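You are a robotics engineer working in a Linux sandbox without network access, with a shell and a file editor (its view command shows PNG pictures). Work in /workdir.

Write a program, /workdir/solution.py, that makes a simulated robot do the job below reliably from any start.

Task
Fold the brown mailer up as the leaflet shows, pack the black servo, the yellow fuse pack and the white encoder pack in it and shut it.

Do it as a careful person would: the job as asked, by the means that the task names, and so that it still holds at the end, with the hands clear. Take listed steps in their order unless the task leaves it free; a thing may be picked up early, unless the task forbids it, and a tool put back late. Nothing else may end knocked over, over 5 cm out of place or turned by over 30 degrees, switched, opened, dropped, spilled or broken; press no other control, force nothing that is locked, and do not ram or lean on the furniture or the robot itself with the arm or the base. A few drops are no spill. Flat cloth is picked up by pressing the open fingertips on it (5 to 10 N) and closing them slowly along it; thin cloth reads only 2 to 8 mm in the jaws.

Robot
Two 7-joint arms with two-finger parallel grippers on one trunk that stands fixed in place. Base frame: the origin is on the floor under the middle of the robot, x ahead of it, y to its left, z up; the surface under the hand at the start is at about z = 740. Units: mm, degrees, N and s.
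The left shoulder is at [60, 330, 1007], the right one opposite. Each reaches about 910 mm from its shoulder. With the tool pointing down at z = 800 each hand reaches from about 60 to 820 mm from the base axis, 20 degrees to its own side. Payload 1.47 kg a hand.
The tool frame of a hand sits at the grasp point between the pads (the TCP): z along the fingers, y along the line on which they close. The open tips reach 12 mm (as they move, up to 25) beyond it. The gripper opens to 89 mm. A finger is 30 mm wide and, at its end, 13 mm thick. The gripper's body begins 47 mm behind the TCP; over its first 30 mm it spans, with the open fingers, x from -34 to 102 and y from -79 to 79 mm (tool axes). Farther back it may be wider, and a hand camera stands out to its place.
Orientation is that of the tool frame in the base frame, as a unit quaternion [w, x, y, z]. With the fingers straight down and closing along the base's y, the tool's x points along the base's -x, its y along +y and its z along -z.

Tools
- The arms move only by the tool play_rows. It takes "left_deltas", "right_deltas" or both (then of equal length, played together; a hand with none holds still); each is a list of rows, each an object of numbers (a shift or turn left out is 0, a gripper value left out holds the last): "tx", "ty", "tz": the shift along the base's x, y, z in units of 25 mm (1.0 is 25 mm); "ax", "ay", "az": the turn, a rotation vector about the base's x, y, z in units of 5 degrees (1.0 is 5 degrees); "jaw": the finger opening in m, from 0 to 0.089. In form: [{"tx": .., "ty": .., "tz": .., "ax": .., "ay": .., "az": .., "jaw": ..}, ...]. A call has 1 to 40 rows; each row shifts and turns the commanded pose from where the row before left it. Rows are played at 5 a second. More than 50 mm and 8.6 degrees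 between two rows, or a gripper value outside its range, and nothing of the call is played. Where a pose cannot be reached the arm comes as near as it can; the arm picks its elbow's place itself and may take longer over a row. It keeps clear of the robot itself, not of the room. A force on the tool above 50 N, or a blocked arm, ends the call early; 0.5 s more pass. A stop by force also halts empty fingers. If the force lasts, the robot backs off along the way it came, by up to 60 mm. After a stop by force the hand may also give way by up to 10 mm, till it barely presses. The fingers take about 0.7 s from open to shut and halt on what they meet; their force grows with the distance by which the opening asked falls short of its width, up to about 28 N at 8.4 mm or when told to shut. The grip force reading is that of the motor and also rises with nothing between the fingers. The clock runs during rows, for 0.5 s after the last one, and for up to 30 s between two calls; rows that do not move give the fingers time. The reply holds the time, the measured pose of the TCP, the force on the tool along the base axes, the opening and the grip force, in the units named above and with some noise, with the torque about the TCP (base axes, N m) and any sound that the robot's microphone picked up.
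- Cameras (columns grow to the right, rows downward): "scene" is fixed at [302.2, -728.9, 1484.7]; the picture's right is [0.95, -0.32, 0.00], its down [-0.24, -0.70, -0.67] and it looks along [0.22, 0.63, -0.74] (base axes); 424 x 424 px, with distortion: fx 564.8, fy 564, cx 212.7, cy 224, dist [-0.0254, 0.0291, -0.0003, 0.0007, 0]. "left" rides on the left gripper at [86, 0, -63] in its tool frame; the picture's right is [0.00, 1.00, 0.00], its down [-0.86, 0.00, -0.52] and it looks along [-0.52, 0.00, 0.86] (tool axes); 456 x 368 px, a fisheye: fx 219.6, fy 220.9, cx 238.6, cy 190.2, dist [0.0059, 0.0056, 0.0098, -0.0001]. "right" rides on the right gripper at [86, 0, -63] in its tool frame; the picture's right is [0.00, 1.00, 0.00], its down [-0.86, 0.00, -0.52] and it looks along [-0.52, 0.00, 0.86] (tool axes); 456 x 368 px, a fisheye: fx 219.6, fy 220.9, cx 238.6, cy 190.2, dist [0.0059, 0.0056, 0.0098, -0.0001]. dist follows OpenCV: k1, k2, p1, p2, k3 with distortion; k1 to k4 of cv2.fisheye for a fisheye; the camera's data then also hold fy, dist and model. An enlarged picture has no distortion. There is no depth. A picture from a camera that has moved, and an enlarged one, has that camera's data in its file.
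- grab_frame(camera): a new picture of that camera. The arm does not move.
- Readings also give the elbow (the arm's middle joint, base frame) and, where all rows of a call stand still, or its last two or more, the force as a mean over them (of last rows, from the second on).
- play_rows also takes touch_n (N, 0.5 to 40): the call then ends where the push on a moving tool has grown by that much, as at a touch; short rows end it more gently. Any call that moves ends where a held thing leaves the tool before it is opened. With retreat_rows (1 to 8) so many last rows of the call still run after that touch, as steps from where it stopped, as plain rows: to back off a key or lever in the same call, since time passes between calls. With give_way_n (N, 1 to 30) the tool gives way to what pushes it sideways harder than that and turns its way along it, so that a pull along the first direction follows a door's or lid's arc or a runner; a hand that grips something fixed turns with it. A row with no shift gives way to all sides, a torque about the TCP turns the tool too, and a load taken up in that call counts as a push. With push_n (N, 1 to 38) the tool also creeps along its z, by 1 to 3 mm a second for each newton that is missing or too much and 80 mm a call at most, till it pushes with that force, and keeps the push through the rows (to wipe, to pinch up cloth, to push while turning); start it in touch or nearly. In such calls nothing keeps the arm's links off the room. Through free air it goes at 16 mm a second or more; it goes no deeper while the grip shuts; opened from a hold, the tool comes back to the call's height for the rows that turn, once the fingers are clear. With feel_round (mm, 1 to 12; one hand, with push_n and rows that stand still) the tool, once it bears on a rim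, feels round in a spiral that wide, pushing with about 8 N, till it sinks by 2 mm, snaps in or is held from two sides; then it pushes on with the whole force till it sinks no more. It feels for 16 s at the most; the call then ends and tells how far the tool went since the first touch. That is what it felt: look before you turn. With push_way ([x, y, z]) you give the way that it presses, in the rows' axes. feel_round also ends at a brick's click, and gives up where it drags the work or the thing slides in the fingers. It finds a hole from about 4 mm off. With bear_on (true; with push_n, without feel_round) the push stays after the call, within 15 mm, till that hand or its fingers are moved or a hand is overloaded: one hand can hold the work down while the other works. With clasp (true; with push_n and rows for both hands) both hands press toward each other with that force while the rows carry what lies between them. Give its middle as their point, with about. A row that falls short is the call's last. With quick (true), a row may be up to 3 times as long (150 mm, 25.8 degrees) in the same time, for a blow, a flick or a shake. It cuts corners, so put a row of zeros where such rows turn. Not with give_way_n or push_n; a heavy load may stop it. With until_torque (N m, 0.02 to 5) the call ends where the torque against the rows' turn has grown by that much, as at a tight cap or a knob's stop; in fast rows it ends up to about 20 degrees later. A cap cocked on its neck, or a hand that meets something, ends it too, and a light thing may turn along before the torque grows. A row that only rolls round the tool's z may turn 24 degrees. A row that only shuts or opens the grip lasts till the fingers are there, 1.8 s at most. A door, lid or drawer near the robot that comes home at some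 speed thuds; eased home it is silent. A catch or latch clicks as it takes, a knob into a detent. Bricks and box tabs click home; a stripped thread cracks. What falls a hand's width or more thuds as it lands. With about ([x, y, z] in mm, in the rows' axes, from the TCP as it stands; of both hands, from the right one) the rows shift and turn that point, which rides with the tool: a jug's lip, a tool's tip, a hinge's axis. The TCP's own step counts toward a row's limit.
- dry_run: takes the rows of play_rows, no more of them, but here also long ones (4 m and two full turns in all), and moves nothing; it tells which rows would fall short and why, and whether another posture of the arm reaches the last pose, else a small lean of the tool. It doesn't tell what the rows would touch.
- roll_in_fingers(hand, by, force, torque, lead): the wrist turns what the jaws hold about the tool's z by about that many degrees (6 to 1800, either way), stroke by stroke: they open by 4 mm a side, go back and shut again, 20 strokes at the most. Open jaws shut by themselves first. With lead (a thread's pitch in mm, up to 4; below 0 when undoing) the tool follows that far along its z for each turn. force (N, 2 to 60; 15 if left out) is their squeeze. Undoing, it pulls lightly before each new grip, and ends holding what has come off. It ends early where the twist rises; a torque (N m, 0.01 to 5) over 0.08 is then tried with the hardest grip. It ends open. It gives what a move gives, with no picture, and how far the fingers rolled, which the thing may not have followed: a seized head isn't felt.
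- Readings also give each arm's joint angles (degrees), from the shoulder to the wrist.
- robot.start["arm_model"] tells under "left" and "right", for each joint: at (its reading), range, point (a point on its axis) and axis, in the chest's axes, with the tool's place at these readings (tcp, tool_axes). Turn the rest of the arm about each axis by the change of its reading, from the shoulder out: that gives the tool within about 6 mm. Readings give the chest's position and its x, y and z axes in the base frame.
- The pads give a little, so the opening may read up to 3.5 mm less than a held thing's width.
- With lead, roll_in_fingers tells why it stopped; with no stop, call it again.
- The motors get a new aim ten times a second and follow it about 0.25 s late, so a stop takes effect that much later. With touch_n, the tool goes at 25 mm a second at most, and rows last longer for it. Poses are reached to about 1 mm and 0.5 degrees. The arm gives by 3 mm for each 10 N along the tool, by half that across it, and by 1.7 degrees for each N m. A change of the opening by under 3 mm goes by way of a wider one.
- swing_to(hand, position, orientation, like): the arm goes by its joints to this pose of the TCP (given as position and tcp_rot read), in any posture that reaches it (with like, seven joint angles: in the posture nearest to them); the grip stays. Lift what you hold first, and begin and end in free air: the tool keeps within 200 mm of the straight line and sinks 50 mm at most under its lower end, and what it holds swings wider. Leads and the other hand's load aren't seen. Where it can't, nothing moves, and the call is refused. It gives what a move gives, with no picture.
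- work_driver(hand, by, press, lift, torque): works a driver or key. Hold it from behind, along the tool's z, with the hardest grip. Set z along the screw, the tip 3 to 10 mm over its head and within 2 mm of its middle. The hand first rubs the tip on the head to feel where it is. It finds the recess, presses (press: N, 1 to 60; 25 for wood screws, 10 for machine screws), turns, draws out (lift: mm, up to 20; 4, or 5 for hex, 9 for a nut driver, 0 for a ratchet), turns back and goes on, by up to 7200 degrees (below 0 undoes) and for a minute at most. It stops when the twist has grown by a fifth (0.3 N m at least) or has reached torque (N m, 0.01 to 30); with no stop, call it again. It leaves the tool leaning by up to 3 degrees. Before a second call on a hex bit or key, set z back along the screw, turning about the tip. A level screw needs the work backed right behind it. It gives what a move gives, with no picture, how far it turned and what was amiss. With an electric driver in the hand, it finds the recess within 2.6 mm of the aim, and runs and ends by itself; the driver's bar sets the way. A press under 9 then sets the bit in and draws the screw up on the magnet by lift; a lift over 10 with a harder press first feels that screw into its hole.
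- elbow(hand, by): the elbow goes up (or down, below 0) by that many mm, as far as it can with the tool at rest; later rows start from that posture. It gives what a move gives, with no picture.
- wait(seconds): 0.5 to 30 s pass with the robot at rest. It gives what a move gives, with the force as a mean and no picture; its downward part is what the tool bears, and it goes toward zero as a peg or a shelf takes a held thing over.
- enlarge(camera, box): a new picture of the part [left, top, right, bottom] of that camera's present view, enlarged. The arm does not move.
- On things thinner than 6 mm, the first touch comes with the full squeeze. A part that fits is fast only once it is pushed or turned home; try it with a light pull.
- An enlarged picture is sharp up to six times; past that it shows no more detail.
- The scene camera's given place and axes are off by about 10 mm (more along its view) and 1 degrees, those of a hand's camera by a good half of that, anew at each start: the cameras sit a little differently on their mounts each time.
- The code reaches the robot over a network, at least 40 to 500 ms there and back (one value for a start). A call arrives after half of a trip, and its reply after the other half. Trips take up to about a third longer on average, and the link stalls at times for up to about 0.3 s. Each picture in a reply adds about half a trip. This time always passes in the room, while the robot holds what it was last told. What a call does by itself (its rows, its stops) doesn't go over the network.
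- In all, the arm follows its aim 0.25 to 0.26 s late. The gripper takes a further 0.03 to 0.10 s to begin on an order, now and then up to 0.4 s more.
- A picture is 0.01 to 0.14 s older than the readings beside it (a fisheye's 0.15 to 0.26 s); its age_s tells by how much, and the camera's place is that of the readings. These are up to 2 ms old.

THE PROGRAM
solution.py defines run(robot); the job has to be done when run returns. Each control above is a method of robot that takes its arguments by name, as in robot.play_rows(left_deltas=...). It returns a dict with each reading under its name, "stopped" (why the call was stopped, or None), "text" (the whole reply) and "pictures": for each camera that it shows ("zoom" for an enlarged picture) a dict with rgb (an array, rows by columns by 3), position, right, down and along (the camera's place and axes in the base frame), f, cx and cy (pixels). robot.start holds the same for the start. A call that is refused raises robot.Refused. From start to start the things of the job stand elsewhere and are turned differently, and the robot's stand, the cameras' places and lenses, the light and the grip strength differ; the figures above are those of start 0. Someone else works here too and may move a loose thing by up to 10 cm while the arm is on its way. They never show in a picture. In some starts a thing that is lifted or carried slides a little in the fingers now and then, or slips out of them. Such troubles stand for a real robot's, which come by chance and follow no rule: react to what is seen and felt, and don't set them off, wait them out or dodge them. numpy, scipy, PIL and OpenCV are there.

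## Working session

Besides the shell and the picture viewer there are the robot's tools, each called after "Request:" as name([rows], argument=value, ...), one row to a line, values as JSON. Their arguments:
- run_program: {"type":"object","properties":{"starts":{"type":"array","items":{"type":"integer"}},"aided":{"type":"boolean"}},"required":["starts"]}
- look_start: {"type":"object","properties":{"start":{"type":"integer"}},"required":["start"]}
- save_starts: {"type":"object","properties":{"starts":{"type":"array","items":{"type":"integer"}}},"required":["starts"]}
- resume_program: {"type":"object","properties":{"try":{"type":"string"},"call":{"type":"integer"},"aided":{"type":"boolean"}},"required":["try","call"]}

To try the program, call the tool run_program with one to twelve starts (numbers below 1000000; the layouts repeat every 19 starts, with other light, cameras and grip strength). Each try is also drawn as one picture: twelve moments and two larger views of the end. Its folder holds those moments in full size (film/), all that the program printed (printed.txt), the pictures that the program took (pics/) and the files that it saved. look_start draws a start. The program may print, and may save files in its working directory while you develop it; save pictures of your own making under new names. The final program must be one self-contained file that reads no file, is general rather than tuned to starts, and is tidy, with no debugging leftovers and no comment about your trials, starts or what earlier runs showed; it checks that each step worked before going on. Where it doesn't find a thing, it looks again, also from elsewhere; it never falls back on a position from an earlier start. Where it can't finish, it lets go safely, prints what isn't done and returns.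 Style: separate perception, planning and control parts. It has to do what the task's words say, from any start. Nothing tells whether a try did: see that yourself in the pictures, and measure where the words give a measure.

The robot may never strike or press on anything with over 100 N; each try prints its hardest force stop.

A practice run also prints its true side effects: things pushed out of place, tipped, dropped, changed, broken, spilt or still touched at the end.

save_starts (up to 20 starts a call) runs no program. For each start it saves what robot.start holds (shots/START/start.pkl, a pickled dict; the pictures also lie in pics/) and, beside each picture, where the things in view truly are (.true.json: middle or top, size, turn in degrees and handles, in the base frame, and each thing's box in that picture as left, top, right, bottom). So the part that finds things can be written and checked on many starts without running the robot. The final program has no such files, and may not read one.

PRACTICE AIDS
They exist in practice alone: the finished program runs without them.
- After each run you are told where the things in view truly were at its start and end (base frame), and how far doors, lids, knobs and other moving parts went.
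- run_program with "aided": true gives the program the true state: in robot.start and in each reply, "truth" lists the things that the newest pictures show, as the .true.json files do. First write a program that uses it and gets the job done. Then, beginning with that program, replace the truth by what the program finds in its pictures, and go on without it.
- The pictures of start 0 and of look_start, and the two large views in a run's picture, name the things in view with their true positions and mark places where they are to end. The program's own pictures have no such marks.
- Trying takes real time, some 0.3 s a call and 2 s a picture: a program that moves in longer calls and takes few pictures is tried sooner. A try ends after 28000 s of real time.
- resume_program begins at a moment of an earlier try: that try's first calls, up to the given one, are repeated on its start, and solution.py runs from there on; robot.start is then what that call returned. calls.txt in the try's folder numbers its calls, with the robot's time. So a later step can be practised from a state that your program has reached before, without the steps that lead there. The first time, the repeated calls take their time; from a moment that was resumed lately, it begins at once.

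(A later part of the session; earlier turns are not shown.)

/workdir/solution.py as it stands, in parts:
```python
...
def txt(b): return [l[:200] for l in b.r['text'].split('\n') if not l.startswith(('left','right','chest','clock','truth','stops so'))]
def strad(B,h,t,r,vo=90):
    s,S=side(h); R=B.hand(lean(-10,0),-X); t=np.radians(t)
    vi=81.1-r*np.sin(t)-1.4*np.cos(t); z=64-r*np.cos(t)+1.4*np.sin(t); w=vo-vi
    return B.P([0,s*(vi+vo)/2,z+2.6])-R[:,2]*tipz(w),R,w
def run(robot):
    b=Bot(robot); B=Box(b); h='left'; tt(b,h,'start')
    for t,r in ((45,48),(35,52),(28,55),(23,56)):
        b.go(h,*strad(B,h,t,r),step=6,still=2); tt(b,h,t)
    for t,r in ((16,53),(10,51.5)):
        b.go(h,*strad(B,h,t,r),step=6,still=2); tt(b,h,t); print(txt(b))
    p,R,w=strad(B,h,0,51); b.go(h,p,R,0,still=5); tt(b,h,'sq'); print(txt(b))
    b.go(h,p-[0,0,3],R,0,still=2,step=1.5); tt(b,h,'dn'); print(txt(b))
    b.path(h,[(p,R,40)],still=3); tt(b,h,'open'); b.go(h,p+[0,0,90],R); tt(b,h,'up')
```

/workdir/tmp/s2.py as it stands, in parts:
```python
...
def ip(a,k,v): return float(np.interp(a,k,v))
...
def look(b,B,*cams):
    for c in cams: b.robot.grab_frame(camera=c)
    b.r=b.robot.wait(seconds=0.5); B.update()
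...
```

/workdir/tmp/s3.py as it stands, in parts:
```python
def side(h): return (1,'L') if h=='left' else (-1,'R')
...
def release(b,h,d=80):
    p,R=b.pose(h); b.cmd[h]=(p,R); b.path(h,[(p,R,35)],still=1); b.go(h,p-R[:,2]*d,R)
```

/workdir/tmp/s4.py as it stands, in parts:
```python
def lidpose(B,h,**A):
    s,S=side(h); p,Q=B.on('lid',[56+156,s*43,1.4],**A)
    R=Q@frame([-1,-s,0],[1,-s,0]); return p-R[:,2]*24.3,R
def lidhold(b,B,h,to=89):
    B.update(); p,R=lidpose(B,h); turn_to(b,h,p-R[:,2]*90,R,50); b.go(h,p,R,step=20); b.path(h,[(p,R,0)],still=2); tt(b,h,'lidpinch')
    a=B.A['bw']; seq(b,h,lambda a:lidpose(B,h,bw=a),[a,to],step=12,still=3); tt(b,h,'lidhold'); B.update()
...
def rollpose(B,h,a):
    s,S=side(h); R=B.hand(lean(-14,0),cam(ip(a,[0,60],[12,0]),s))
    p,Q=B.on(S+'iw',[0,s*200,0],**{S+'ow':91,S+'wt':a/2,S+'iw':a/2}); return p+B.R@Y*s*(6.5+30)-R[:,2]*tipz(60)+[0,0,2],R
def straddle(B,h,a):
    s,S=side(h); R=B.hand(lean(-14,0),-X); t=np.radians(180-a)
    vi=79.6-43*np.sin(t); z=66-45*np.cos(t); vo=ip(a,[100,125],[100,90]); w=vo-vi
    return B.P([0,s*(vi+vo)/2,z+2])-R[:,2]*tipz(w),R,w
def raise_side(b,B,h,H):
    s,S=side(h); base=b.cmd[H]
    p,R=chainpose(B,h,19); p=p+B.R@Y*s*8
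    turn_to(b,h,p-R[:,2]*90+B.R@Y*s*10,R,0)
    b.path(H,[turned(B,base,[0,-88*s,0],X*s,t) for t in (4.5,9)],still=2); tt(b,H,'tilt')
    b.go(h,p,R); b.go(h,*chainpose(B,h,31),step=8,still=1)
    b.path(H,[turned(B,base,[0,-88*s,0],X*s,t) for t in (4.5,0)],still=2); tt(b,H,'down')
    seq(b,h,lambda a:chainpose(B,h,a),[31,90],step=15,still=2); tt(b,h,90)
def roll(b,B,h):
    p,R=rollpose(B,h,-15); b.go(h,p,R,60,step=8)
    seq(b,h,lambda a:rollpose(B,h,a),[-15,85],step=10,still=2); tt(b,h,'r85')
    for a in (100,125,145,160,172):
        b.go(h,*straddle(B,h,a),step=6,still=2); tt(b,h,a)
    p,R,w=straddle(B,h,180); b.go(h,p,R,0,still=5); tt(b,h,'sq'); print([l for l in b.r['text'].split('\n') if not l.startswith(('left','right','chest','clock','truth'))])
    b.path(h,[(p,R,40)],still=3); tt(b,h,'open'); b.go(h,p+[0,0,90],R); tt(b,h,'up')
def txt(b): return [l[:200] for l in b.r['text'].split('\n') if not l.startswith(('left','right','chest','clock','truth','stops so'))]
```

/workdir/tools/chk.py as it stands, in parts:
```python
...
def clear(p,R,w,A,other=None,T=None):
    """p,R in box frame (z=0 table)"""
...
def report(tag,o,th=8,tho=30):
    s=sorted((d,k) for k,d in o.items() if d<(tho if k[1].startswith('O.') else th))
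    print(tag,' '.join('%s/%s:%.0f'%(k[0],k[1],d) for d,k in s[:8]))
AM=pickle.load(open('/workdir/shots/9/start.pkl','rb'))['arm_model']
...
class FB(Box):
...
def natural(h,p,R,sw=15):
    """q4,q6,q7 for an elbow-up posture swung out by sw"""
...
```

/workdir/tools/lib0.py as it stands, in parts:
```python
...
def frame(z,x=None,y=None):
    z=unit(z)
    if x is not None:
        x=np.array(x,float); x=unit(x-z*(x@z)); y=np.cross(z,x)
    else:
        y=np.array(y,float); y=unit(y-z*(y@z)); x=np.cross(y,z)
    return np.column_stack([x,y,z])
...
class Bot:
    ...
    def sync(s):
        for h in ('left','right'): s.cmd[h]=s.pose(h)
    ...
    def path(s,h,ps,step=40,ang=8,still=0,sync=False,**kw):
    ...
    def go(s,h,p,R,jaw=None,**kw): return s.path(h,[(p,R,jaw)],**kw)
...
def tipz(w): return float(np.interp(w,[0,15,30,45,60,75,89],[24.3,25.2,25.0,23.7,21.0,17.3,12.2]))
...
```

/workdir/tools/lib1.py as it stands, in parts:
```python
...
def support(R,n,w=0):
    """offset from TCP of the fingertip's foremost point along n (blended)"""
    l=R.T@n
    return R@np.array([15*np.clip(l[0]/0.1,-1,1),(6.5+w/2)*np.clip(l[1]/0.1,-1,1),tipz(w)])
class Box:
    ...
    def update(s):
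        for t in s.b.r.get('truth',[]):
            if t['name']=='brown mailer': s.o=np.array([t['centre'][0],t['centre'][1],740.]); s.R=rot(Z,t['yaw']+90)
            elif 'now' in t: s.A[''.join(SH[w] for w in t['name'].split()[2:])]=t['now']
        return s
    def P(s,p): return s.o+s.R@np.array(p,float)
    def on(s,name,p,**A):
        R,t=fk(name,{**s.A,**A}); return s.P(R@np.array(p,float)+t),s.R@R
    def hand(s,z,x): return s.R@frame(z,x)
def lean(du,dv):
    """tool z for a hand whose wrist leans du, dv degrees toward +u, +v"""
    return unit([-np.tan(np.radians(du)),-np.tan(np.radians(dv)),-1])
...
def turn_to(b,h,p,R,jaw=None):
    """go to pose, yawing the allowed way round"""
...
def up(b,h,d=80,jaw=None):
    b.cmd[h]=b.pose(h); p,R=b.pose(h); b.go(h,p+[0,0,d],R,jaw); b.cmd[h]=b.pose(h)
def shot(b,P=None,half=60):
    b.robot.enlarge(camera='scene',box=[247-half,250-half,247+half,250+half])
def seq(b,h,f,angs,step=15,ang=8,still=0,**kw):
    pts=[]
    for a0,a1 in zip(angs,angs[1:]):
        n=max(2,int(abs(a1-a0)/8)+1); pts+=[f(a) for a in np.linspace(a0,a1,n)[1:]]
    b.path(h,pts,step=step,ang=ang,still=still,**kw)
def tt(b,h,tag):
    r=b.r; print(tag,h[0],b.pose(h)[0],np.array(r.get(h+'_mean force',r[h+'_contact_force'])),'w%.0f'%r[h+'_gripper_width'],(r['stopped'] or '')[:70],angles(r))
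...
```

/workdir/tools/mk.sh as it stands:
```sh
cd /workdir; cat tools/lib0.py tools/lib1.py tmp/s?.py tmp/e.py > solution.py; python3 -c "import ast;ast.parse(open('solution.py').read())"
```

Request:
resume_program(try="038_start9", call=129, aided=true)

```text
start 9: the program ran to its end; ended at 299 s after 11 calls; force stops 0; side effects: mailer lid is still touched; mailer flap is still touched; mailer right dust is still touched; picture: runs/039_start9/film.png
truly, at the start (base frame, mm): brown mailer middle [539.0, -54.0, 741.0], turned -90.0 degrees; black servo middle [510.0, 264.0, 750.0], turned 41.0 degrees; brown mailer inside top [543.0, -54.0, 743.0], turned -90.0 degrees; yellow fuse pack middle [620.0, 228.0, 748.0], turned 67.0 degrees; white encoder pack middle [613.0, -462.0, 749.0], turned -114.0 degrees; brown mailer left front ear middle [452.0, 56.0, 741.0], turned to -0.0 degrees (shut 90.0, open 0.0); brown mailer left inner wall middle [538.0, 135.0, 741.0], turned to 0.0 degrees (shut 90.0, open 0.0); brown mailer left wall top middle [538.0, 101.0, 741.0], turned to 0.0 degrees (shut 90.0, open 0.0); brown mailer left outer wall middle [538.0, 66.0, 741.0], turned to -0.0 degrees (shut 90.0, open 0.0); brown mailer right front ear middle [453.0, -164.0, 741.0], turned to -0.0 degrees (shut 90.0, open 0.0); brown mailer right outer wall middle [539.0, -174.0, 741.0], turned to -0.0 degrees (shut 90.0, open 0.0); brown mailer right wall top middle [539.0, -209.0, 741.0], turned to 0.0 degrees (shut 90.0, open 0.0); brown mailer front wall middle [451.0, -54.0, 741.0], turned to 0.0 degrees (shut 90.0, open 0.0); brown mailer right inner wall middle [540.0, -243.0, 741.0], turned to 0.0 degrees (shut 90.0, open 0.0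); brown mailer left back ear middle [625.0, 57.0, 741.0], turned to 0.0 degrees (shut 90.0, open 0.0); brown mailer right back ear middle [626.0, -163.0, 741.0], turned to 0.0 degrees (shut 90.0, open 0.0)
truly, at the end (base frame, mm): brown mailer middle [477.0, -21.0, 742.0], turned -94.0 degrees; black servo middle [510.0, 264.0, 750.0], turned 41.0 degrees; brown mailer inside top [481.0, -21.0, 743.0], turned -94.0 degrees; yellow fuse pack middle [620.0, 228.0, 748.0], turned 67.0 degrees; white encoder pack middle [613.0, -462.0, 749.0], turned -114.0 degrees; brown mailer right lid wing middle [531.0, -125.0, 860.0], turned to -0.3 degrees (shut 90.0, open 0.0); brown mailer left wall top middle [483.0, 64.0, 805.0], turned to 78.9 degrees (shut 90.0, open 0.0); brown mailer left lid wing middle [544.0, 75.0, 860.0], turned to 0.1 degrees (shut 90.0, open 0.0); brown mailer tuck flap middle [539.0, -25.0, 942.0], turned to 0.1 degrees (shut 90.0, open 0.0); brown mailer lid middle [538.0, -25.0, 860.0], turned to 2.4 degrees (shut 90.0, open 0.0); brown mailer left inner wall middle [483.0, 60.0, 775.0], turned to 100.3 degrees (shut 90.0, open 0.0); brown mailer left outer wall middle [483.0, 67.0, 773.0], turned to 89.6 degrees (shut 90.0, open 0.0); brown mailer left front ear middle [450.0, 66.0, 773.0], turned to 89.5 degrees (shut 90.0, open 0.0); brown mailer left back ear middle [516.0, 62.0, 773.0], turned to 89.5 degrees (shut 90.0, open 0.0); brown mailer front wall middle [419.0, -17.0, 773.0], turned to 86.9 degrees (shut 90.0, open 0.0); brown mailer right back ear middle [505.0, -106.0, 773.0], turned to 93.5 degrees (shut 90.0, open 0.0)
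truly, parts that move: brown mailer left front ear turns from 90 (shut) to 0 (open) degrees: -0 at the start, -27.9 to 165.2 on the way, 89.5 at the end; brown mailer left inner wall turns from 90 (shut) to 0 (open) degrees: 0 at the start, -0.4 to 109.2 on the way, 100.3 at the end; brown mailer left wall top turns from 90 (shut) to 0 (open) degrees: 0 at the start, -0.3 to 99.4 on the way, 78.9 at the end; brown mailer left outer wall turns from 90 (shut) to 0 (open) degrees: -0 at the start, -0 to 90.5 on the way, 89.6 at the end; brown mailer right front ear turns from 90 (shut) to 0 (open) degrees: -0 at the start, -27.9 to 163.2 on the way, 92 at the end; brown mailer right outer wall turns from 90 (shut) to 0 (open) degrees: -0 at the start, -0 to 8 on the way, 8 at the end; brown mailer right wall top turns from 90 (shut) to 0 (open) degrees: 0 at the start, -0.1 to 0.3 on the way, 0.2 at the end; brown mailer front wall turns from 90 (shut) to 0 (open) degrees: 0 at the start, 0 to 146.9 on the way, 86.9 at the end
start l [475.1  45.1 804.3] [0.3 2.  4.1] w46  M477,-21,742/-94.0/0 bw=86 fw=87 Lbe=90 Lfe=90 Liw=25 Low=90 Lwt=99 lid=3
   (held thing left) left stopped in row 3 (left
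45 l [476.4  47.9 797.3] [ 0.6 -0.9  1.5] w44  M476,-20,742/-94.0/0 bw=86 fw=87 Lbe=90 Lfe=90 Liw=34 Low=90 Lwt=99 lid=3
35 l [476.3  49.6 788.6] [ 0.1 -0.9  1.7] w39  M477,-21,742/-94.0/0 bw=86 fw=87 Lbe=90 Lfe=90 Liw=45 Low=90 Lwt=99 lid=3
28 l [476.2  52.1 782.1] [ 0.1 -1.3  1.7] w36  M477,-21,742/-94.0/0 bw=86 fw=87 Lbe=90 Lfe=90 Liw=52 Low=90 Lwt=99 lid=3
23 l [476.6  53.4 779.5] [ 0.2 -0.8  1.8] w32  M477,-21,742/-94.0/0 bw=86 fw=87 Lbe=90 Lfe=90 Liw=57 Low=90 Lwt=99 lid=3
16 l [476.5  57.2 779.7] [ 0.5 -1.6  0.9] w27  M477,-20,742/-94.0/0 bw=86 fw=87 Lbe=89 Lfe=89 Liw=64 Low=89 Lwt=98 lid=3
[]
10 l [477.3  59.9 781. ] [ 0.4 -1.8  2.4] w21  M477,-20,742/-94.0/0 bw=86 fw=87 Lbe=89 Lfe=89 Liw=84 Low=89 Lwt=83 lid=3
[]
sq l [477.8  64.3 781.3] [-0.7 -0.9  5.2] w9  M478,-21,742/-94.0/0 bw=87 fw=87 Lbe=90 Lfe=90 Liw=109 Low=90 Lwt=71 lid=3
[]
dn l [477.9  64.3 781.2] [-3.4  1.6 12. ] w9  M478,-21,742/-94.0/0 bw=87 fw=87 Lbe=90 Lfe=90 Liw=109 Low=90 Lwt=71 lid=3
[]
open l [477.7  64.6 779.6] [ 0.1  0.1 -0.1] w40  M478,-21,742/-94.0/0 bw=87 fw=87 Lbe=90 Lfe=90 Liw=101 Low=90 Lwt=78 lid=2
up l [477.6  64.3 869.7] [ 0.   0.  -0.6] w40  M477,-21,742/-94.0/0 fw=87 Lbe=90 Lfe=90 Liw=100 Low=90 Lwt=79 lid=2 Rbe=94
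```

```bash
cd /workdir; tail -3 runs/039_start9/calls.txt; cat > tmp/e.py <<'E'
def run(robot):
    b=Bot(robot); B=Box(b); h='left'; tt(b,h,'start'); print([k for k in b.r])
    R=B.hand(lean(-10,0),-X); P=B.P([-5,83,68])-support(R,-Z,0)*[1,0,1]
    b.go(h,P+[0,0,12],R,0); tt(b,h,'over')
    b.go(h,P+[0,0,-6],R,step=2,touch_n=4); tt(b,h,'touch'); print(txt(b))
    for k in range(4):
        b.go(h,b.cmd[h][0]-[0,0,2],R,step=1,still=2); tt(b,h,k); print(txt(b),[k for k in b.r if k[:4] not in('left','righ')])
    up(b,h,50); tt(b,h,'up'); release(b,'right'); look(b,B,'left','right'); tt(b,h,'free')
E
sh tools/mk.sh
```

```text
138 296.0 s play_rows
139 297.4 s play_rows
140 298.8 s play_rows
```

Request:
resume_program(try="039_start9", call=140, aided=true)

```text
start 9: the program ran to its end; ended at 316 s after 12 calls; force stops 0; side effects: none; picture: runs/040_start9/film.png
truly, at the start (base frame, mm): brown mailer middle [539.0, -54.0, 741.0], turned -90.0 degrees; black servo middle [510.0, 264.0, 750.0], turned 41.0 degrees; brown mailer inside top [543.0, -54.0, 743.0], turned -90.0 degrees; yellow fuse pack middle [620.0, 228.0, 748.0], turned 67.0 degrees; white encoder pack middle [613.0, -462.0, 749.0], turned -114.0 degrees; brown mailer left front ear middle [452.0, 56.0, 741.0], turned to -0.0 degrees (shut 90.0, open 0.0); brown mailer left inner wall middle [538.0, 135.0, 741.0], turned to 0.0 degrees (shut 90.0, open 0.0); brown mailer left wall top middle [538.0, 101.0, 741.0], turned to 0.0 degrees (shut 90.0, open 0.0); brown mailer left outer wall middle [538.0, 66.0, 741.0], turned to -0.0 degrees (shut 90.0, open 0.0); brown mailer right front ear middle [453.0, -164.0, 741.0], turned to -0.0 degrees (shut 90.0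, open 0.0); brown mailer right outer wall middle [539.0, -174.0, 741.0], turned to -0.0 degrees (shut 90.0, open 0.0); brown mailer right wall top middle [539.0, -209.0, 741.0], turned to 0.0 degrees (shut 90.0, open 0.0); brown mailer front wall middle [451.0, -54.0, 741.0], turned to 0.0 degrees (shut 90.0, open 0.0); brown mailer right inner wall middle [540.0, -243.0, 741.0], turned to 0.0 degrees (shut 90.0, open 0.0); brown mailer left back ear middle [625.0, 57.0, 741.0], turned to 0.0 degrees (shut 90.0, open 0.0); brown mailer right back ear middle [626.0, -163.0, 741.0], turned to 0.0 degrees (shut 90.0, open 0.0)
truly, at the end (base frame, mm): brown mailer middle [476.0, -20.0, 741.0], turned -94.0 degrees; black servo middle [510.0, 264.0, 750.0], turned 41.0 degrees; brown mailer inside top [480.0, -20.0, 743.0], turned -94.0 degrees; yellow fuse pack middle [620.0, 228.0, 748.0], turned 67.0 degrees; white encoder pack middle [613.0, -462.0, 749.0], turned -114.0 degrees; brown mailer left lid wing middle [546.0, 75.0, 860.0], turned to 0.1 degrees (shut 90.0, open 0.0); brown mailer left wall top middle [482.0, 65.0, 805.0], turned to 85.4 degrees (shut 90.0, open 0.0); brown mailer left inner wall middle [482.0, 61.0, 774.0], turned to 93.9 degrees (shut 90.0, open 0.0); brown mailer left outer wall middle [483.0, 68.0, 773.0], turned to 89.5 degrees (shut 90.0, open 0.0); brown mailer lid middle [539.0, -24.0, 859.0], turned to 1.2 degrees (shut 90.0, open 0.0); brown mailer left back ear middle [516.0, 62.0, 773.0], turned to 89.5 degrees (shut 90.0, open 0.0); brown mailer right lid wing middle [532.0, -125.0, 860.0], turned to -0.0 degrees (shut 90.0, open 0.0); brown mailer left front ear middle [449.0, 67.0, 773.0], turned to 89.5 degrees (shut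 90.0, open 0.0); brown mailer tuck flap middle [542.0, -25.0, 942.0], turned to 0.1 degrees (shut 90.0, open 0.0); brown mailer back wall middle [535.0, -24.0, 773.0], turned to 86.4 degrees (shut 90.0, open 0.0); brown mailer front wall middle [418.0, -16.0, 773.0], turned to 86.9 degrees (shut 90.0, open 0.0)
truly, parts that move: brown mailer left front ear turns from 90 (shut) to 0 (open) degrees: -0 at the start, -0 to 90.2 on the way, 89.5 at the end; brown mailer left inner wall turns from 90 (shut) to 0 (open) degrees: 0 at the start, 0 to 109.3 on the way, 93.9 at the end; brown mailer left wall top turns from 90 (shut) to 0 (open) degrees: 0 at the start, 0 to 99.4 on the way, 85.4 at the end; brown mailer left outer wall turns from 90 (shut) to 0 (open) degrees: -0 at the start, -0 to 90.4 on the way, 89.5 at the end; brown mailer right front ear turns from 90 (shut) to 0 (open) degrees: -0 at the start, -0 to -0 on the way, -0 at the end; brown mailer right outer wall turns from 90 (shut) to 0 (open) degrees: -0 at the start, -0 to -0 on the way, -0 at the end; brown mailer right wall top turns from 90 (shut) to 0 (open) degrees: 0 at the start, 0 to 0 on the way, 0 at the end; brown mailer front wall turns from 90 (shut) to 0 (open) degrees: 0 at the start, 0 to 86.9 on the way, 86.9 at the end
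start l [477.6  64.1 865.4] [ 0.9 -0.2  0.6] w40  M477,-20,742/-94.0/0 bw=86 fw=87 Lbe=90 Lfe=90 Liw=101 Low=90 Lwt=79 lid=3
['stopped', 'text', 'clock', 'left_position', 'left_tcp_rot', 'left_contact_force', 'left_wrist_torque', 'left_gripper_width', 'left_grasp_force', 'left_joint angles', 'left_elbow', 'right_position', 'right_tcp_rot', 'right_contact_force', 'right_wrist_torque', 'right_gripper_width', 'right_grasp_force', 'right_joint angles', 'right_elbow', "left joints allow a turn about the tool's z of", 'chest position', 'chest axes', 'truth', 'pictures', 'arm_model']
over l [489.2  63.  846.8] [ 1.3 -0.1  0.8] w0  M476,-20,742/-94.0/0 bw=86 fw=87 Lbe=90 Lfe=90 Liw=100 Low=90 Lwt=79 lid=3
!! left off 0 ['heard: click, click']
touch l [489.4  63.6 833.4] [0.3 0.5 0.3] w0 stopped in row 9 (left hand): the force on the tool changed by as much M477,-21,742/-94.0/0 bw=86 fw=87 Lbe=90 Lfe=90 Liw=98 Low=90 Lwt=81 lid=3
['heard: click, click', "stopped in row 9 (left hand): the force on the tool changed by as much as was asked; the commanded pose now lies on the row's line, as far along as the tool got"]
0 l [489.3  62.8 833.1] [0.8 0.4 3.4] w0  M477,-21,742/-94.0/0 bw=86 fw=87 Lbe=90 Lfe=90 Liw=98 Low=90 Lwt=81 lid=3
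[] ['stopped', 'text', 'clock', 'chest position', 'chest axes', 'truth', 'pictures']
1 l [489.3  62.6 832.9] [-1.9  0.5  7.4] w0  M477,-21,742/-94.0/0 bw=86 fw=87 Lbe=90 Lfe=90 Liw=98 Low=90 Lwt=81 lid=3
[] ['stopped', 'text', 'clock', 'chest position', 'chest axes', 'truth', 'pictures']
2 l [489.4  62.3 832.8] [-3.3  1.2 11.2] w0  M477,-21,742/-94.0/0 bw=86 fw=87 Lbe=90 Lfe=90 Liw=98 Low=90 Lwt=81 lid=3
[] ['stopped', 'text', 'clock', 'chest position', 'chest axes', 'truth', 'pictures']
3 l [489.5  62.  832.4] [-4.5  1.4 13.6] w0  M477,-21,742/-94.0/0 bw=86 fw=87 Lbe=90 Lfe=90 Liw=94 Low=90 Lwt=85 lid=3
[] ['stopped', 'text', 'clock', 'chest position', 'chest axes', 'truth', 'pictures']
up l [487.9  63.4 874.9] [-0.1 -0.2  0.5] w0  M477,-20,742/-94.0/0 bw=86 Lbe=90 Lfe=90 Liw=94 Low=90 Lwt=85 lid=3 Rbe=94
free l [488.3  63.1 875. ] [-0.1 -0.2  0. ] w0  M476,-20,741/-94.0/0 bw=86 fw=87 Lbe=90 Lfe=90 Liw=94 Low=90 Lwt=85 lid=1
```

```bash
cd /workdir; python3 - <<'E'
s=open('tmp/s4.py').read()
i=s.index('def roll(b,B,h):'); j=s.index('def txt(b)')
s=s[:i]+'''def strad(B,h,t,r,vo=90):
    s,S=side(h); R=B.hand(lean(-10,0),-X); t=np.radians(t)
    vi=81.1-r*np.sin(t)-1.4*np.cos(t); z=64-r*np.cos(t)+1.4*np.sin(t); w=vo-vi
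    return B.P([0,s*(vi+vo)/2,z+2.6])-R[:,2]*tipz(w),R,w
def roll(b,B,h):
    s,S=side(h)
    p,R=rollpose(B,h,-15); b.go(h,p,R,60,step=8)
    seq(b,h,lambda a:rollpose(B,h,a),[-15,85],step=10,still=2); tt(b,h,'r85')
    for a in (100,125):
        b.go(h,*straddle(B,h,a),step=6); tt(b,h,a)
    for t,r in ((35,52),(23,56),(10,51.5)):
        b.go(h,*strad(B,h,t,r),step=4); tt(b,h,t)
    p,R,w=strad(B,h,0,51); b.go(h,p,R,0,still=3); tt(b,h,'sq')
    b.path(h,[(p,R,30)],still=1); tt(b,h,'open'); b.go(h,p+[0,0,70],R); tt(b,h,'up')
    P=B.P([-5,83*s,68])-support(R,-Z,0)*[1,0,1]
    b.go(h,P+[0,0,10],R,0,still=2); b.go(h,P+[0,0,-12],R,step=2,touch_n=14); tt(b,h,'touch'); up(b,h,50)
'''+s[j:]
open('tmp/s4.py','w').write(s)
E
cat > tmp/e.py <<'E'
def run(robot):
    b=Bot(robot); B=Box(b)
    b.go('right',B.P([-60,-230,200]),b.cmd['right'][1]); b.go('left',B.P([-20,200,230]),b.cmd['left'][1]); look(b,B,'left','right')
    B.A.update(bw=86,lid=1)
    lidhold(b,B,'left',88); raise_side(b,B,'right','left'); roll(b,B,'right'); release(b,'left'); look(b,B,'right'); tt(b,'right','free'); shot(b,half=75)
E
sh tools/mk.sh; tail -1 runs/040_start9/calls.txt
```

```text
152 315.9 s wait
```

Request:
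resume_program(try="040_start9", call=152, aided=true)

```text
start 9: the program ran to its end; ended at 365 s after 33 calls; force stops 0; side effects: none; picture: runs/041_start9/film.png
truly, at the start (base frame, mm): brown mailer middle [539.0, -54.0, 741.0], turned -90.0 degrees; black servo middle [510.0, 264.0, 750.0], turned 41.0 degrees; brown mailer inside top [543.0, -54.0, 743.0], turned -90.0 degrees; yellow fuse pack middle [620.0, 228.0, 748.0], turned 67.0 degrees; white encoder pack middle [613.0, -462.0, 749.0], turned -114.0 degrees; brown mailer left front ear middle [452.0, 56.0, 741.0], turned to -0.0 degrees (shut 90.0, open 0.0); brown mailer left inner wall middle [538.0, 135.0, 741.0], turned to 0.0 degrees (shut 90.0, open 0.0); brown mailer left wall top middle [538.0, 101.0, 741.0], turned to 0.0 degrees (shut 90.0, open 0.0); brown mailer left outer wall middle [538.0, 66.0, 741.0], turned to -0.0 degrees (shut 90.0, open 0.0); brown mailer right front ear middle [453.0, -164.0, 741.0], turned to -0.0 degrees (shut 90.0, open 0.0); brown mailer right outer wall middle [539.0, -174.0, 741.0], turned to -0.0 degrees (shut 90.0, open 0.0); brown mailer right wall top middle [539.0, -209.0, 741.0], turned to 0.0 degrees (shut 90.0, open 0.0); brown mailer front wall middle [451.0, -54.0, 741.0], turned to 0.0 degrees (shut 90.0, open 0.0); brown mailer right inner wall middle [540.0, -243.0, 741.0], turned to 0.0 degrees (shut 90.0, open 0.0); brown mailer left back ear middle [625.0, 57.0, 741.0], turned to 0.0 degrees (shut 90.0, open 0.0); brown mailer right back ear middle [626.0, -163.0, 741.0], turned to 0.0 degrees (shut 90.0, open 0.0)
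truly, at the end (base frame, mm): brown mailer middle [473.0, -19.0, 741.0], turned -94.0 degrees; black servo middle [510.0, 264.0, 750.0], turned 41.0 degrees; brown mailer inside top [477.0, -19.0, 743.0], turned -94.0 degrees; yellow fuse pack middle [620.0, 228.0, 748.0], turned 67.0 degrees; white encoder pack middle [613.0, -462.0, 749.0], turned -114.0 degrees; brown mailer right lid wing middle [528.0, -124.0, 860.0], turned to -0.0 degrees (shut 90.0, open 0.0); brown mailer right wall top middle [467.0, -104.0, 805.0], turned to 89.3 degrees (shut 90.0, open 0.0); brown mailer lid middle [536.0, -24.0, 859.0], turned to 1.3 degrees (shut 90.0, open 0.0); brown mailer right inner wall middle [467.0, -100.0, 774.0], turned to 90.1 degrees (shut 90.0, open 0.0); brown mailer right outer wall middle [467.0, -107.0, 773.0], turned to 89.5 degrees (shut 90.0, open 0.0); brown mailer left lid wing middle [543.0, 76.0, 860.0], turned to 0.1 degrees (shut 90.0, open 0.0); brown mailer right back ear middle [500.0, -107.0, 773.0], turned to 89.5 degrees (shut 90.0, open 0.0); brown mailer right front ear middle [434.0, -102.0, 773.0], turned to 89.5 degrees (shut 90.0, open 0.0); brown mailer tuck flap middle [539.0, -24.0, 942.0], turned to -0.1 degrees (shut 90.0, open 0.0); brown mailer back wall middle [532.0, -23.0, 773.0], turned to 86.4 degrees (shut 90.0, open 0.0); brown mailer front wall middle [415.0, -15.0, 773.0], turned to 86.8 degrees (shut 90.0, open 0.0)
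truly, parts that move: brown mailer left front ear turns from 90 (shut) to 0 (open) degrees: -0 at the start, -0 to 90 on the way, 89.5 at the end; brown mailer left inner wall turns from 90 (shut) to 0 (open) degrees: 0 at the start, 0 to 100.6 on the way, 93.9 at the end; brown mailer left wall top turns from 90 (shut) to 0 (open) degrees: 0 at the start, 0 to 85.4 on the way, 85.4 at the end; brown mailer left outer wall turns from 90 (shut) to 0 (open) degrees: -0 at the start, -0 to 90.4 on the way, 89.5 at the end; brown mailer right front ear turns from 90 (shut) to 0 (open) degrees: -0 at the start, -0 to 91.9 on the way, 89.5 at the end; brown mailer right outer wall turns from 90 (shut) to 0 (open) degrees: -0 at the start, -0 to 90.4 on the way, 89.5 at the end; brown mailer right wall top turns from 90 (shut) to 0 (open) degrees: 0 at the start, 0 to 98.2 on the way, 89.3 at the end; brown mailer front wall turns from 90 (shut) to 0 (open) degrees: 0 at the start, 0 to 86.9 on the way, 86.8 at the end
lidpinch l [546.2  35.5 913.6] [ 0.2 -0.   0.1] w3  M475,-20,742/-94.0/0 bw=86 fw=87 Lbe=90 Lfe=90 Liw=94 Low=90 Lwt=85
lidhold l [541.   35.9 914.5] [-0.1  0.   0.1] w3  M474,-20,742/-94.0/0 bw=86 fw=87 Lbe=90 Lfe=90 Liw=94 Low=90 Lwt=85 lid=2
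tilt l [541.4  63.3 916. ] [-0.1 -0.2  0.1] w3  M473,-17,755/-94.0/9 bw=86 Lbe=90 Liw=94 Low=90 Lwt=85 lid=2 Rwt=1
down l [540.   36.  914.3] [-0.2  0.7  0.2] w3  M473,-19,742/-94.0/0 bw=86 Lbe=90 Lwt=85 lid=3 Rbe=94 Rfe=92 Riw=8 Row=22 Rwt=9
90 r [ 462.1 -121.1  879.5] [ 0.3 -0.7  0. ] w0  M473,-19,742/-94.0/0 Lbe=90 Lwt=85 lid=2 Rbe=94 Rfe=92 Riw=6 Row=86 Rwt=6
r85 r [463.9 -98.1 836.6] [0.5 0.1 1.5] w60  M472,-19,742/-95.0/0 bw=86 fw=87 lid=2 Rbe=94 Rfe=92 Riw=12 Row=90 Rwt=70
100 r [465.  -89.4 819.6] [ 0.  -0.4  1.7] w63  M473,-19,742/-94.0/0 bw=86 fw=87 lid=2 Rbe=94 Rfe=92 Riw=9 Row=90 Rwt=93
125 r [464.  -87.1 805.4] [ 1.1 -0.1  1.8] w45  M473,-20,742/-94.0/0 bw=86 fw=87 lid=2 Rbe=90 Rfe=90 Riw=26 Row=89 Rwt=98
35 r [465.4 -90.1 788.5] [1.5 0.3 2.1] w40  M473,-20,742/-94.0/0 bw=86 fw=87 lid=2 Rbe=90 Rfe=90 Riw=45 Row=90 Rwt=98
23 r [465.2 -94.4 780.1] [0.4 1.7 0.6] w32  M473,-21,742/-94.0/0 bw=86 fw=87 lid=2 Rbe=90 Rfe=90 Riw=58 Row=89 Rwt=98
10 r [ 464.9 -100.2  781.8] [1.3 1.  0.8] w22  M473,-21,742/-94.0/0 bw=86 fw=87 lid=2 Rbe=89 Rfe=89 Riw=81 Row=89 Rwt=85
sq r [ 464.8 -104.5  781.6] [-0.3  0.9  4.7] w10  M474,-20,742/-94.0/0 bw=86 fw=87 lid=2 Rbe=90 Rfe=90 Riw=109 Row=90 Rwt=71
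open r [ 464.4 -105.3  779.9] [-0.1  0.2  1. ] w30  M474,-19,742/-94.0/0 bw=86 fw=87 lid=2 Rbe=90 Rfe=90 Riw=100 Row=90 Rwt=79
up r [ 464.  -105.4  849.7] [-0.4 -0.8  0.5] w30  M473,-19,742/-94.0/0 fw=87 Lwt=85 lid=2 Rbe=90 Rfe=90 Riw=100 Row=90 Rwt=79
!! right off 0 ['heard: click, click']
touch r [ 475.2 -102.5  832.5] [0.  1.3 1.1] w0 stopped in row 11 (right hand): the force on the tool changed by as mu M473,-19,742/-94.0/0 bw=86 fw=87 lid=2 Rbe=90 Rfe=90 Riw=90 Row=90 Rwt=89
free r [ 474.3 -103.5  882.7] [0.1 0.1 0.1] w0  M473,-19,741/-94.0/0 bw=86 fw=87 lid=1 Rbe=90 Rfe=90 Riw=90 Row=90 Rwt=89
```

```bash
cd /workdir; ls runs/041_start9/pics; tail -2 runs/041_start9/calls.txt; python3 - <<'E'
from PIL import Image
import glob
f=sorted(glob.glob('runs/041_start9/pics/*.png'))[-3:]
ims=[Image.open(x).convert('RGB') for x in f]
W=sum(i.width for i in ims); H=max(i.height for i in ims); o=Image.new('RGB',(W,H)); x=0
for i in ims: o.paste(i,(x,0)); x+=i.width
o.save('tmp/a.png')
E
```

```text
194_left.json
194_left.png
195_right.json
195_right.png
224_right.json
224_right.png
226_zoom.json
226_zoom.png
184 365.2 s wait
185 365.3 s enlarge
```

View /workdir/tmp/a.png

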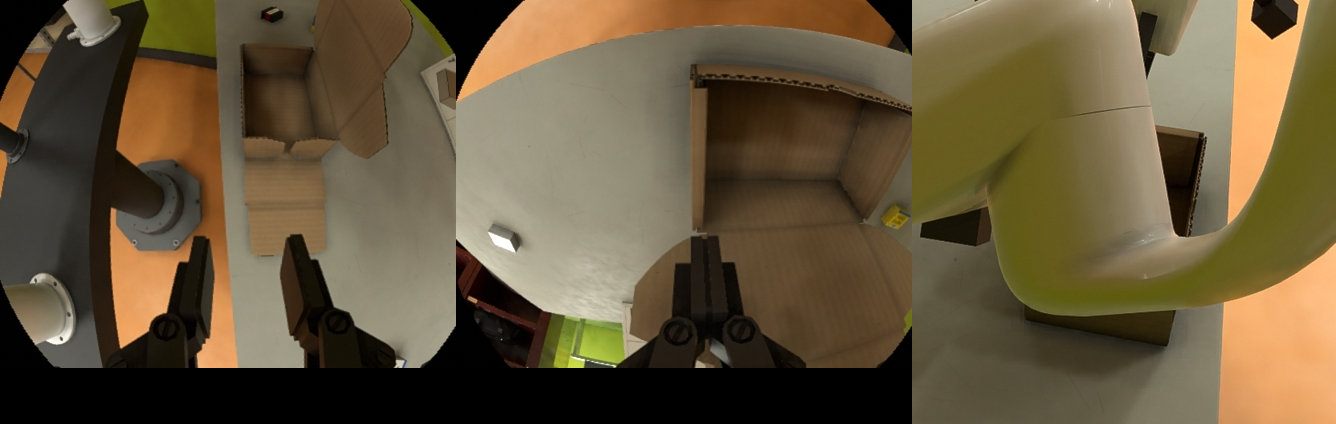

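```bash
cd /workdir; for d in runs/00[1-6]*; do echo $d $(ls $d/pics 2>/dev/null | grep png | tr '\n' ' ' | cut -c1-300); done; cat tools/mont.py | head -20
```

```text
runs/002_start7 000_left.png 000_right.png 000_scene.png 001_zoom.png 002_zoom.png 003_zoom.png 004_zoom.png 005_zoom.png 006_zoom.png 007_zoom.png 008_zoom.png 009_zoom.png 010_zoom.png 011_zoom.png 012_zoom.png 014_zoom.png 015_zoom.png
runs/003_start9 000_left.png 000_right.png 000_scene.png 008_zoom.png 012_zoom.png 015_zoom.png 018_zoom.png 022_zoom.png 025_zoom.png 029_zoom.png 032_zoom.png
runs/004_start9 000_left.png 000_right.png 000_scene.png 007_zoom.png 009_zoom.png 011_zoom.png 013_zoom.png 014_zoom.png 017_zoom.png 019_zoom.png 021_zoom.png 023_zoom.png 024_zoom.png
runs/005_start9 000_left.png 000_right.png 000_scene.png 010_right.png 025_right.png
runs/006_start9 000_left.png 000_right.png 000_scene.png 010_right.png 027_right.png
import sys
from PIL import Image, ImageDraw
out=sys.argv[1]; n=int(sys.argv[2]); fs=sys.argv[3:]
ims=[Image.open(f).convert('RGB') for f in fs]
w=max(i.width for i in ims);h=max(i.height for i in ims)
W=Image.new('RGB',(w*n,h*((len(ims)+n-1)//n)))
for i,im in enumerate(ims):
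    ImageDraw.Draw(im).text((2,2),fs[i].split('/')[-1],fill=(255,255,0))
    W.paste(im,((i%n)*w,(i//n)*h))
W.save(out)
```

```bash
cd /workdir; ls runs/001*/pics; python3 tools/mont.py tmp/a.png 3 runs/002_start7/pics/00[1-6]_zoom.png
```

```text
ls: cannot access 'runs/001*/pics': No such file or directory
```

View /workdir/tmp/a.png

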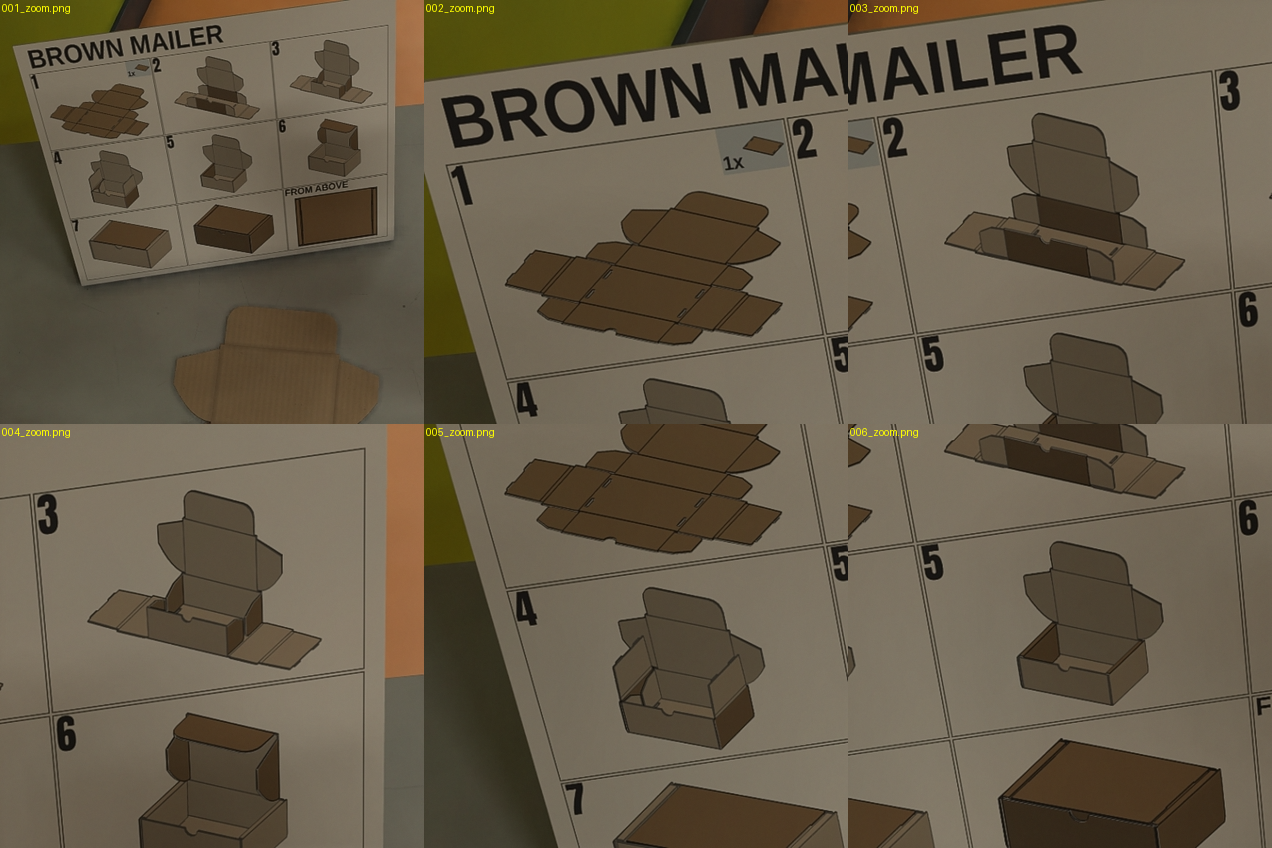

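```bash
cd /workdir; cat > tmp/s5.py <<'E'
def wingpose(B,h,a):
    s,S=side(h); psi=np.radians(ip(a,[0,90,165],[-5,25,48])); t=np.radians(35)
    R=B.hand([np.cos(t)*np.sin(psi),-s*np.cos(t)*np.cos(psi),-np.sin(t)],Z)
    p,Q=B.on(S+'lidg',[182,s*(77+40),0],**{S+'lidg':a}); return p-support(R,Q[:,2]),R
def wing(b,B,h,peak=165):
    s,S=side(h); f=lambda a:wingpose(B,h,a)
    p,R=f(0); p=p+B.R@X*16
    turn_to(b,h,p-R[:,2]*60,R,0); look(b,B,h); b.go(h,p,R,step=20); tt(b,h,'w0')
    seq(b,h,f,[0,peak],step=12,still=15); tt(b,h,'wpeak')
    seq(b,h,f,[peak,70],step=15,still=1); p,R=f(70); b.go(h,p-R[:,2]*50,R); tt(b,h,'wing')
def tuckpose(B,h,**A):
    s,S=side(h); p,Q=B.on('tuck',[229+30,s*38,1.4],**A)
    R=Q@frame([-1,-s,0],[1,-s,0]); return p-R[:,2]*24.3,R
E
cat > tmp/c1.py <<'E'
exec(open('/workdir/tools/chk.py').read())
for i in (2,3,4,5): exec(open('/workdir/tmp/s%d.py'%i).read())
T=dict(fw=87,bw=87,lid=1,Lfe=90,Lbe=90,Rfe=90,Rbe=90,Low=90,Lwt=90,Liw=90,Row=90,Rwt=90,Riw=90)
B=FB(**T); O=np.array([490,0,740])
H=(*lidpose(B,'right'),3)
for a in (0,30,60,90,120,150,168):
    p,R=wingpose(B,'left',a); report('%d %s'%(a,p),clear(p,R,0,{**T,'Llidg':a},H),th=12,tho=60); print('    ',*natural('left',p+O,R))
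report('diag',clear(*lidpose(B,'left'),3,{**T,'Llidg':93}),th=12)
for l,t in ((0,0),(0,45),(-10,90),(-20,110),(-25,125),(-25,135)):
    A={**T,'Llidg':93,'Rlidg':93,'lid':l,'tuck':t}; p,R=tuckpose(B,'left',**A); report('%d %d %s'%(l,t,p),clear(p,R,3,A),th=15); print('    ',*natural('left',p+O,R))
print(np.array(AM['left']['range']).T)
E
python3 tmp/c1.py
```

```text
0 [ 71.7 143.  131.5] back+/Llidg:-4 pad+/Llidg:-0 pad-/Llidg:6
     [ -27.7   28.2   33.1  113.5   49.7   57.4 -126. ] 0.008660055802635992
30 [ 46.7 141.3 129.6] back+/Llidg:-1 pad+/Llidg:1 pad-/Llidg:6
     [ 142.4  -21.7 -135.9  126.2   60.2   46.8 -128.3] 0.013155829667587481
60 [ 26.5 127.4 130.1] pad+/Llidg:1 back+/Llidg:4 pad-/Llidg:5
     [ 131.7  -17.4 -120.5  135.4   75.    36.2 -131.8] 0.021342623990556343
90 [ 15.4 107.  130.3] pad+/Llidg:1 pad-/Llidg:3 back+/Llidg:8
     [ 149.2  -30.  -149.2  132.8  -88.6  -36.2   24.2] 0.044360889941979176
120 [ 14.1  84.5 130.2] pad+/Llidg:1 pad-/Llidg:1 back+/Llidg:11
     [ 151.1  -25.5 -143.7  145.1  -55.3  -35.     3.2] 0.030122919164288817
150 [ 16.   59.3 129.7] pad-/Llidg:1 pad+/Llidg:2 back-/Llidg:9
     [ 160.7  -23.3 -140.1  150.3  -21.8  -38.4  -11.6] 0.009963323746577695
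168 [ 26.3  52.4 129.3] pad-/Llidg:1 pad+/Llidg:4 back-/Llidg:7 pad-/lid:8
     [ 166.5  -23.7 -140.7  149.2   -9.6  -39.7  -15.4] 0.004182292473747574
diag pad-/tuck:0 pad-/lid:0 pad+/tuck:0 pad+/lid:0 pad+/Llidg:1 pad-/Llidg:1 link-/tuck:2 link+/tuck:2
0 0 [ 67.5  55.2 221.3] pad-/tuck:0 pad+/tuck:0 back-/tuck:7 back+/tuck:7 link-/tuck:14 link+/tuck:14
     [-28.6  19.3  48.6 111.6  39.3  50.2 -96.2] 0.007578740812867894
0 45 [ 33.5  55.2 209.2] pad-/tuck:0 pad+/tuck:0 back-/tuck:7 back+/tuck:7 link-/tuck:14 link+/tuck:14
     [ 142.   -20.1 -131.2  136.6  -70.1  -29.8  -26.5] 0.04950256898395564
-10 90 [ 38.1  55.2 182.1] pad-/tuck:0 pad+/tuck:0 link+/Llidg:6 back+/tuck:7 back-/tuck:7 back+/Llidg:9 pad+/Llidg:12 link+/tuck:14
     [ 174.3  -35.7 -155.7  144.4  -29.   -71.8  -91.9] 0.007973516739146173
-20 110 [ 55.2  55.2 168. ] link+/Llidg:-4 back+/Llidg:-3 pad+/Llidg:-1 pad+/tuck:0 pad-/tuck:0 pad-/Llidg:6 back+/tuck:7 back-/tuck:7
     [ 179.7  -45.5 -161.2  136.7  -30.7  -81.4  -99.6] 0.007655251583018443
-25 125 [ 64.1  55.2 155.7] link+/Llidg:-8 back-/Llidg:-4 back+/Llidg:-3 pad-/Llidg:-1 pad+/Llidg:-1 horn+/Lwt:-1 horn+/Low:-1 link-/Llidg:-0
     [   2.9   54.3   15.7  128.7  -33.3  -89.6 -106.7] 0.007749884497683736
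-25 135 [ 65.8  55.2 147.6] link+/Llidg:-8 horn+/Low:-6 horn+/Lwt:-5 link-/Llidg:-4 back-/Llidg:-3 horn+/Lbe:-3 back+/Llidg:-3 horn+/bw:-2
     [   4.9   61.7   14.   121.1  -36.2  -96.5 -113.6] 0.008053854106578275
[[-175. -116. -175.   -3. -175.  -95. -175.]
 [ 175.  118.  175.  181.  175.  178.  175.]]
```

```bash
cd /workdir; cat >> tmp/s5.py <<'E'
def sidepose(B,h,ln=-30):
    s,S=side(h); R=B.hand(lean(ln,0),-X); return B.P([-18,s*84.7,40])-R[:,2]*25,R
def sidehold(b,B,h):
    p,R=sidepose(B,h); turn_to(b,h,p-R[:,2]*70,R,32); b.go(h,p,R,step=15); b.path(h,[(p,R,0)],still=1); b.go(h,p-[0,0,1],R); tt(b,h,'sidehold'); B.update()
def tuckbend(b,B,h):
    p,R=tuckpose(B,h,lid=1,tuck=0); b.path(h,[(*b.cmd[h],30)],still=1); b.go(h,p,R,step=10); b.path(h,[(p,R,0)],still=2); tt(b,h,'tuckpinch')
    f=lambda t:tuckpose(B,h,lid=ip(t,[0,100],[1,-6]),tuck=t)
    seq(b,h,f,[0,50],step=15,still=1); tt(b,h,50); seq(b,h,f,[50,102],step=15,still=12); tt(b,h,102)
    seq(b,h,f,[102,48],step=15,still=1); tt(b,h,48); release(b,h,60); tt(b,h,'tuck')
E
sed -i 's/\[56+156,s\*43,1.4\]/[56+159,s*41,1.4]/' tmp/s4.py
cat > tmp/e.py <<'E'
def run(robot):
    b=Bot(robot); B=Box(b); B.A.update(bw=86,lid=1,tuck=0); b.sync()
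    b.go('right',B.P([-60,-230,200]),b.cmd['right'][1]); look(b,B,'left','right')
    lidhold(b,B,'left',87); wing(b,B,'right'); release(b,'left'); b.go('left',B.P([60,230,260]),b.cmd['left'][1])
    b.go('right',B.P([0,-200,260]),b.cmd['right'][1]); look(b,B,'left','right'); tt(b,'left','free')
    lidhold(b,B,'right',87); wing(b,B,'left'); b.go('left',B.P([-60,200,200]),b.cmd['left'][1]); sidehold(b,B,'left'); tuckbend(b,B,'right')
    look(b,B,'left','right'); tt(b,'left','end')
E
sh tools/mk.sh
```

```text
(no output)
```

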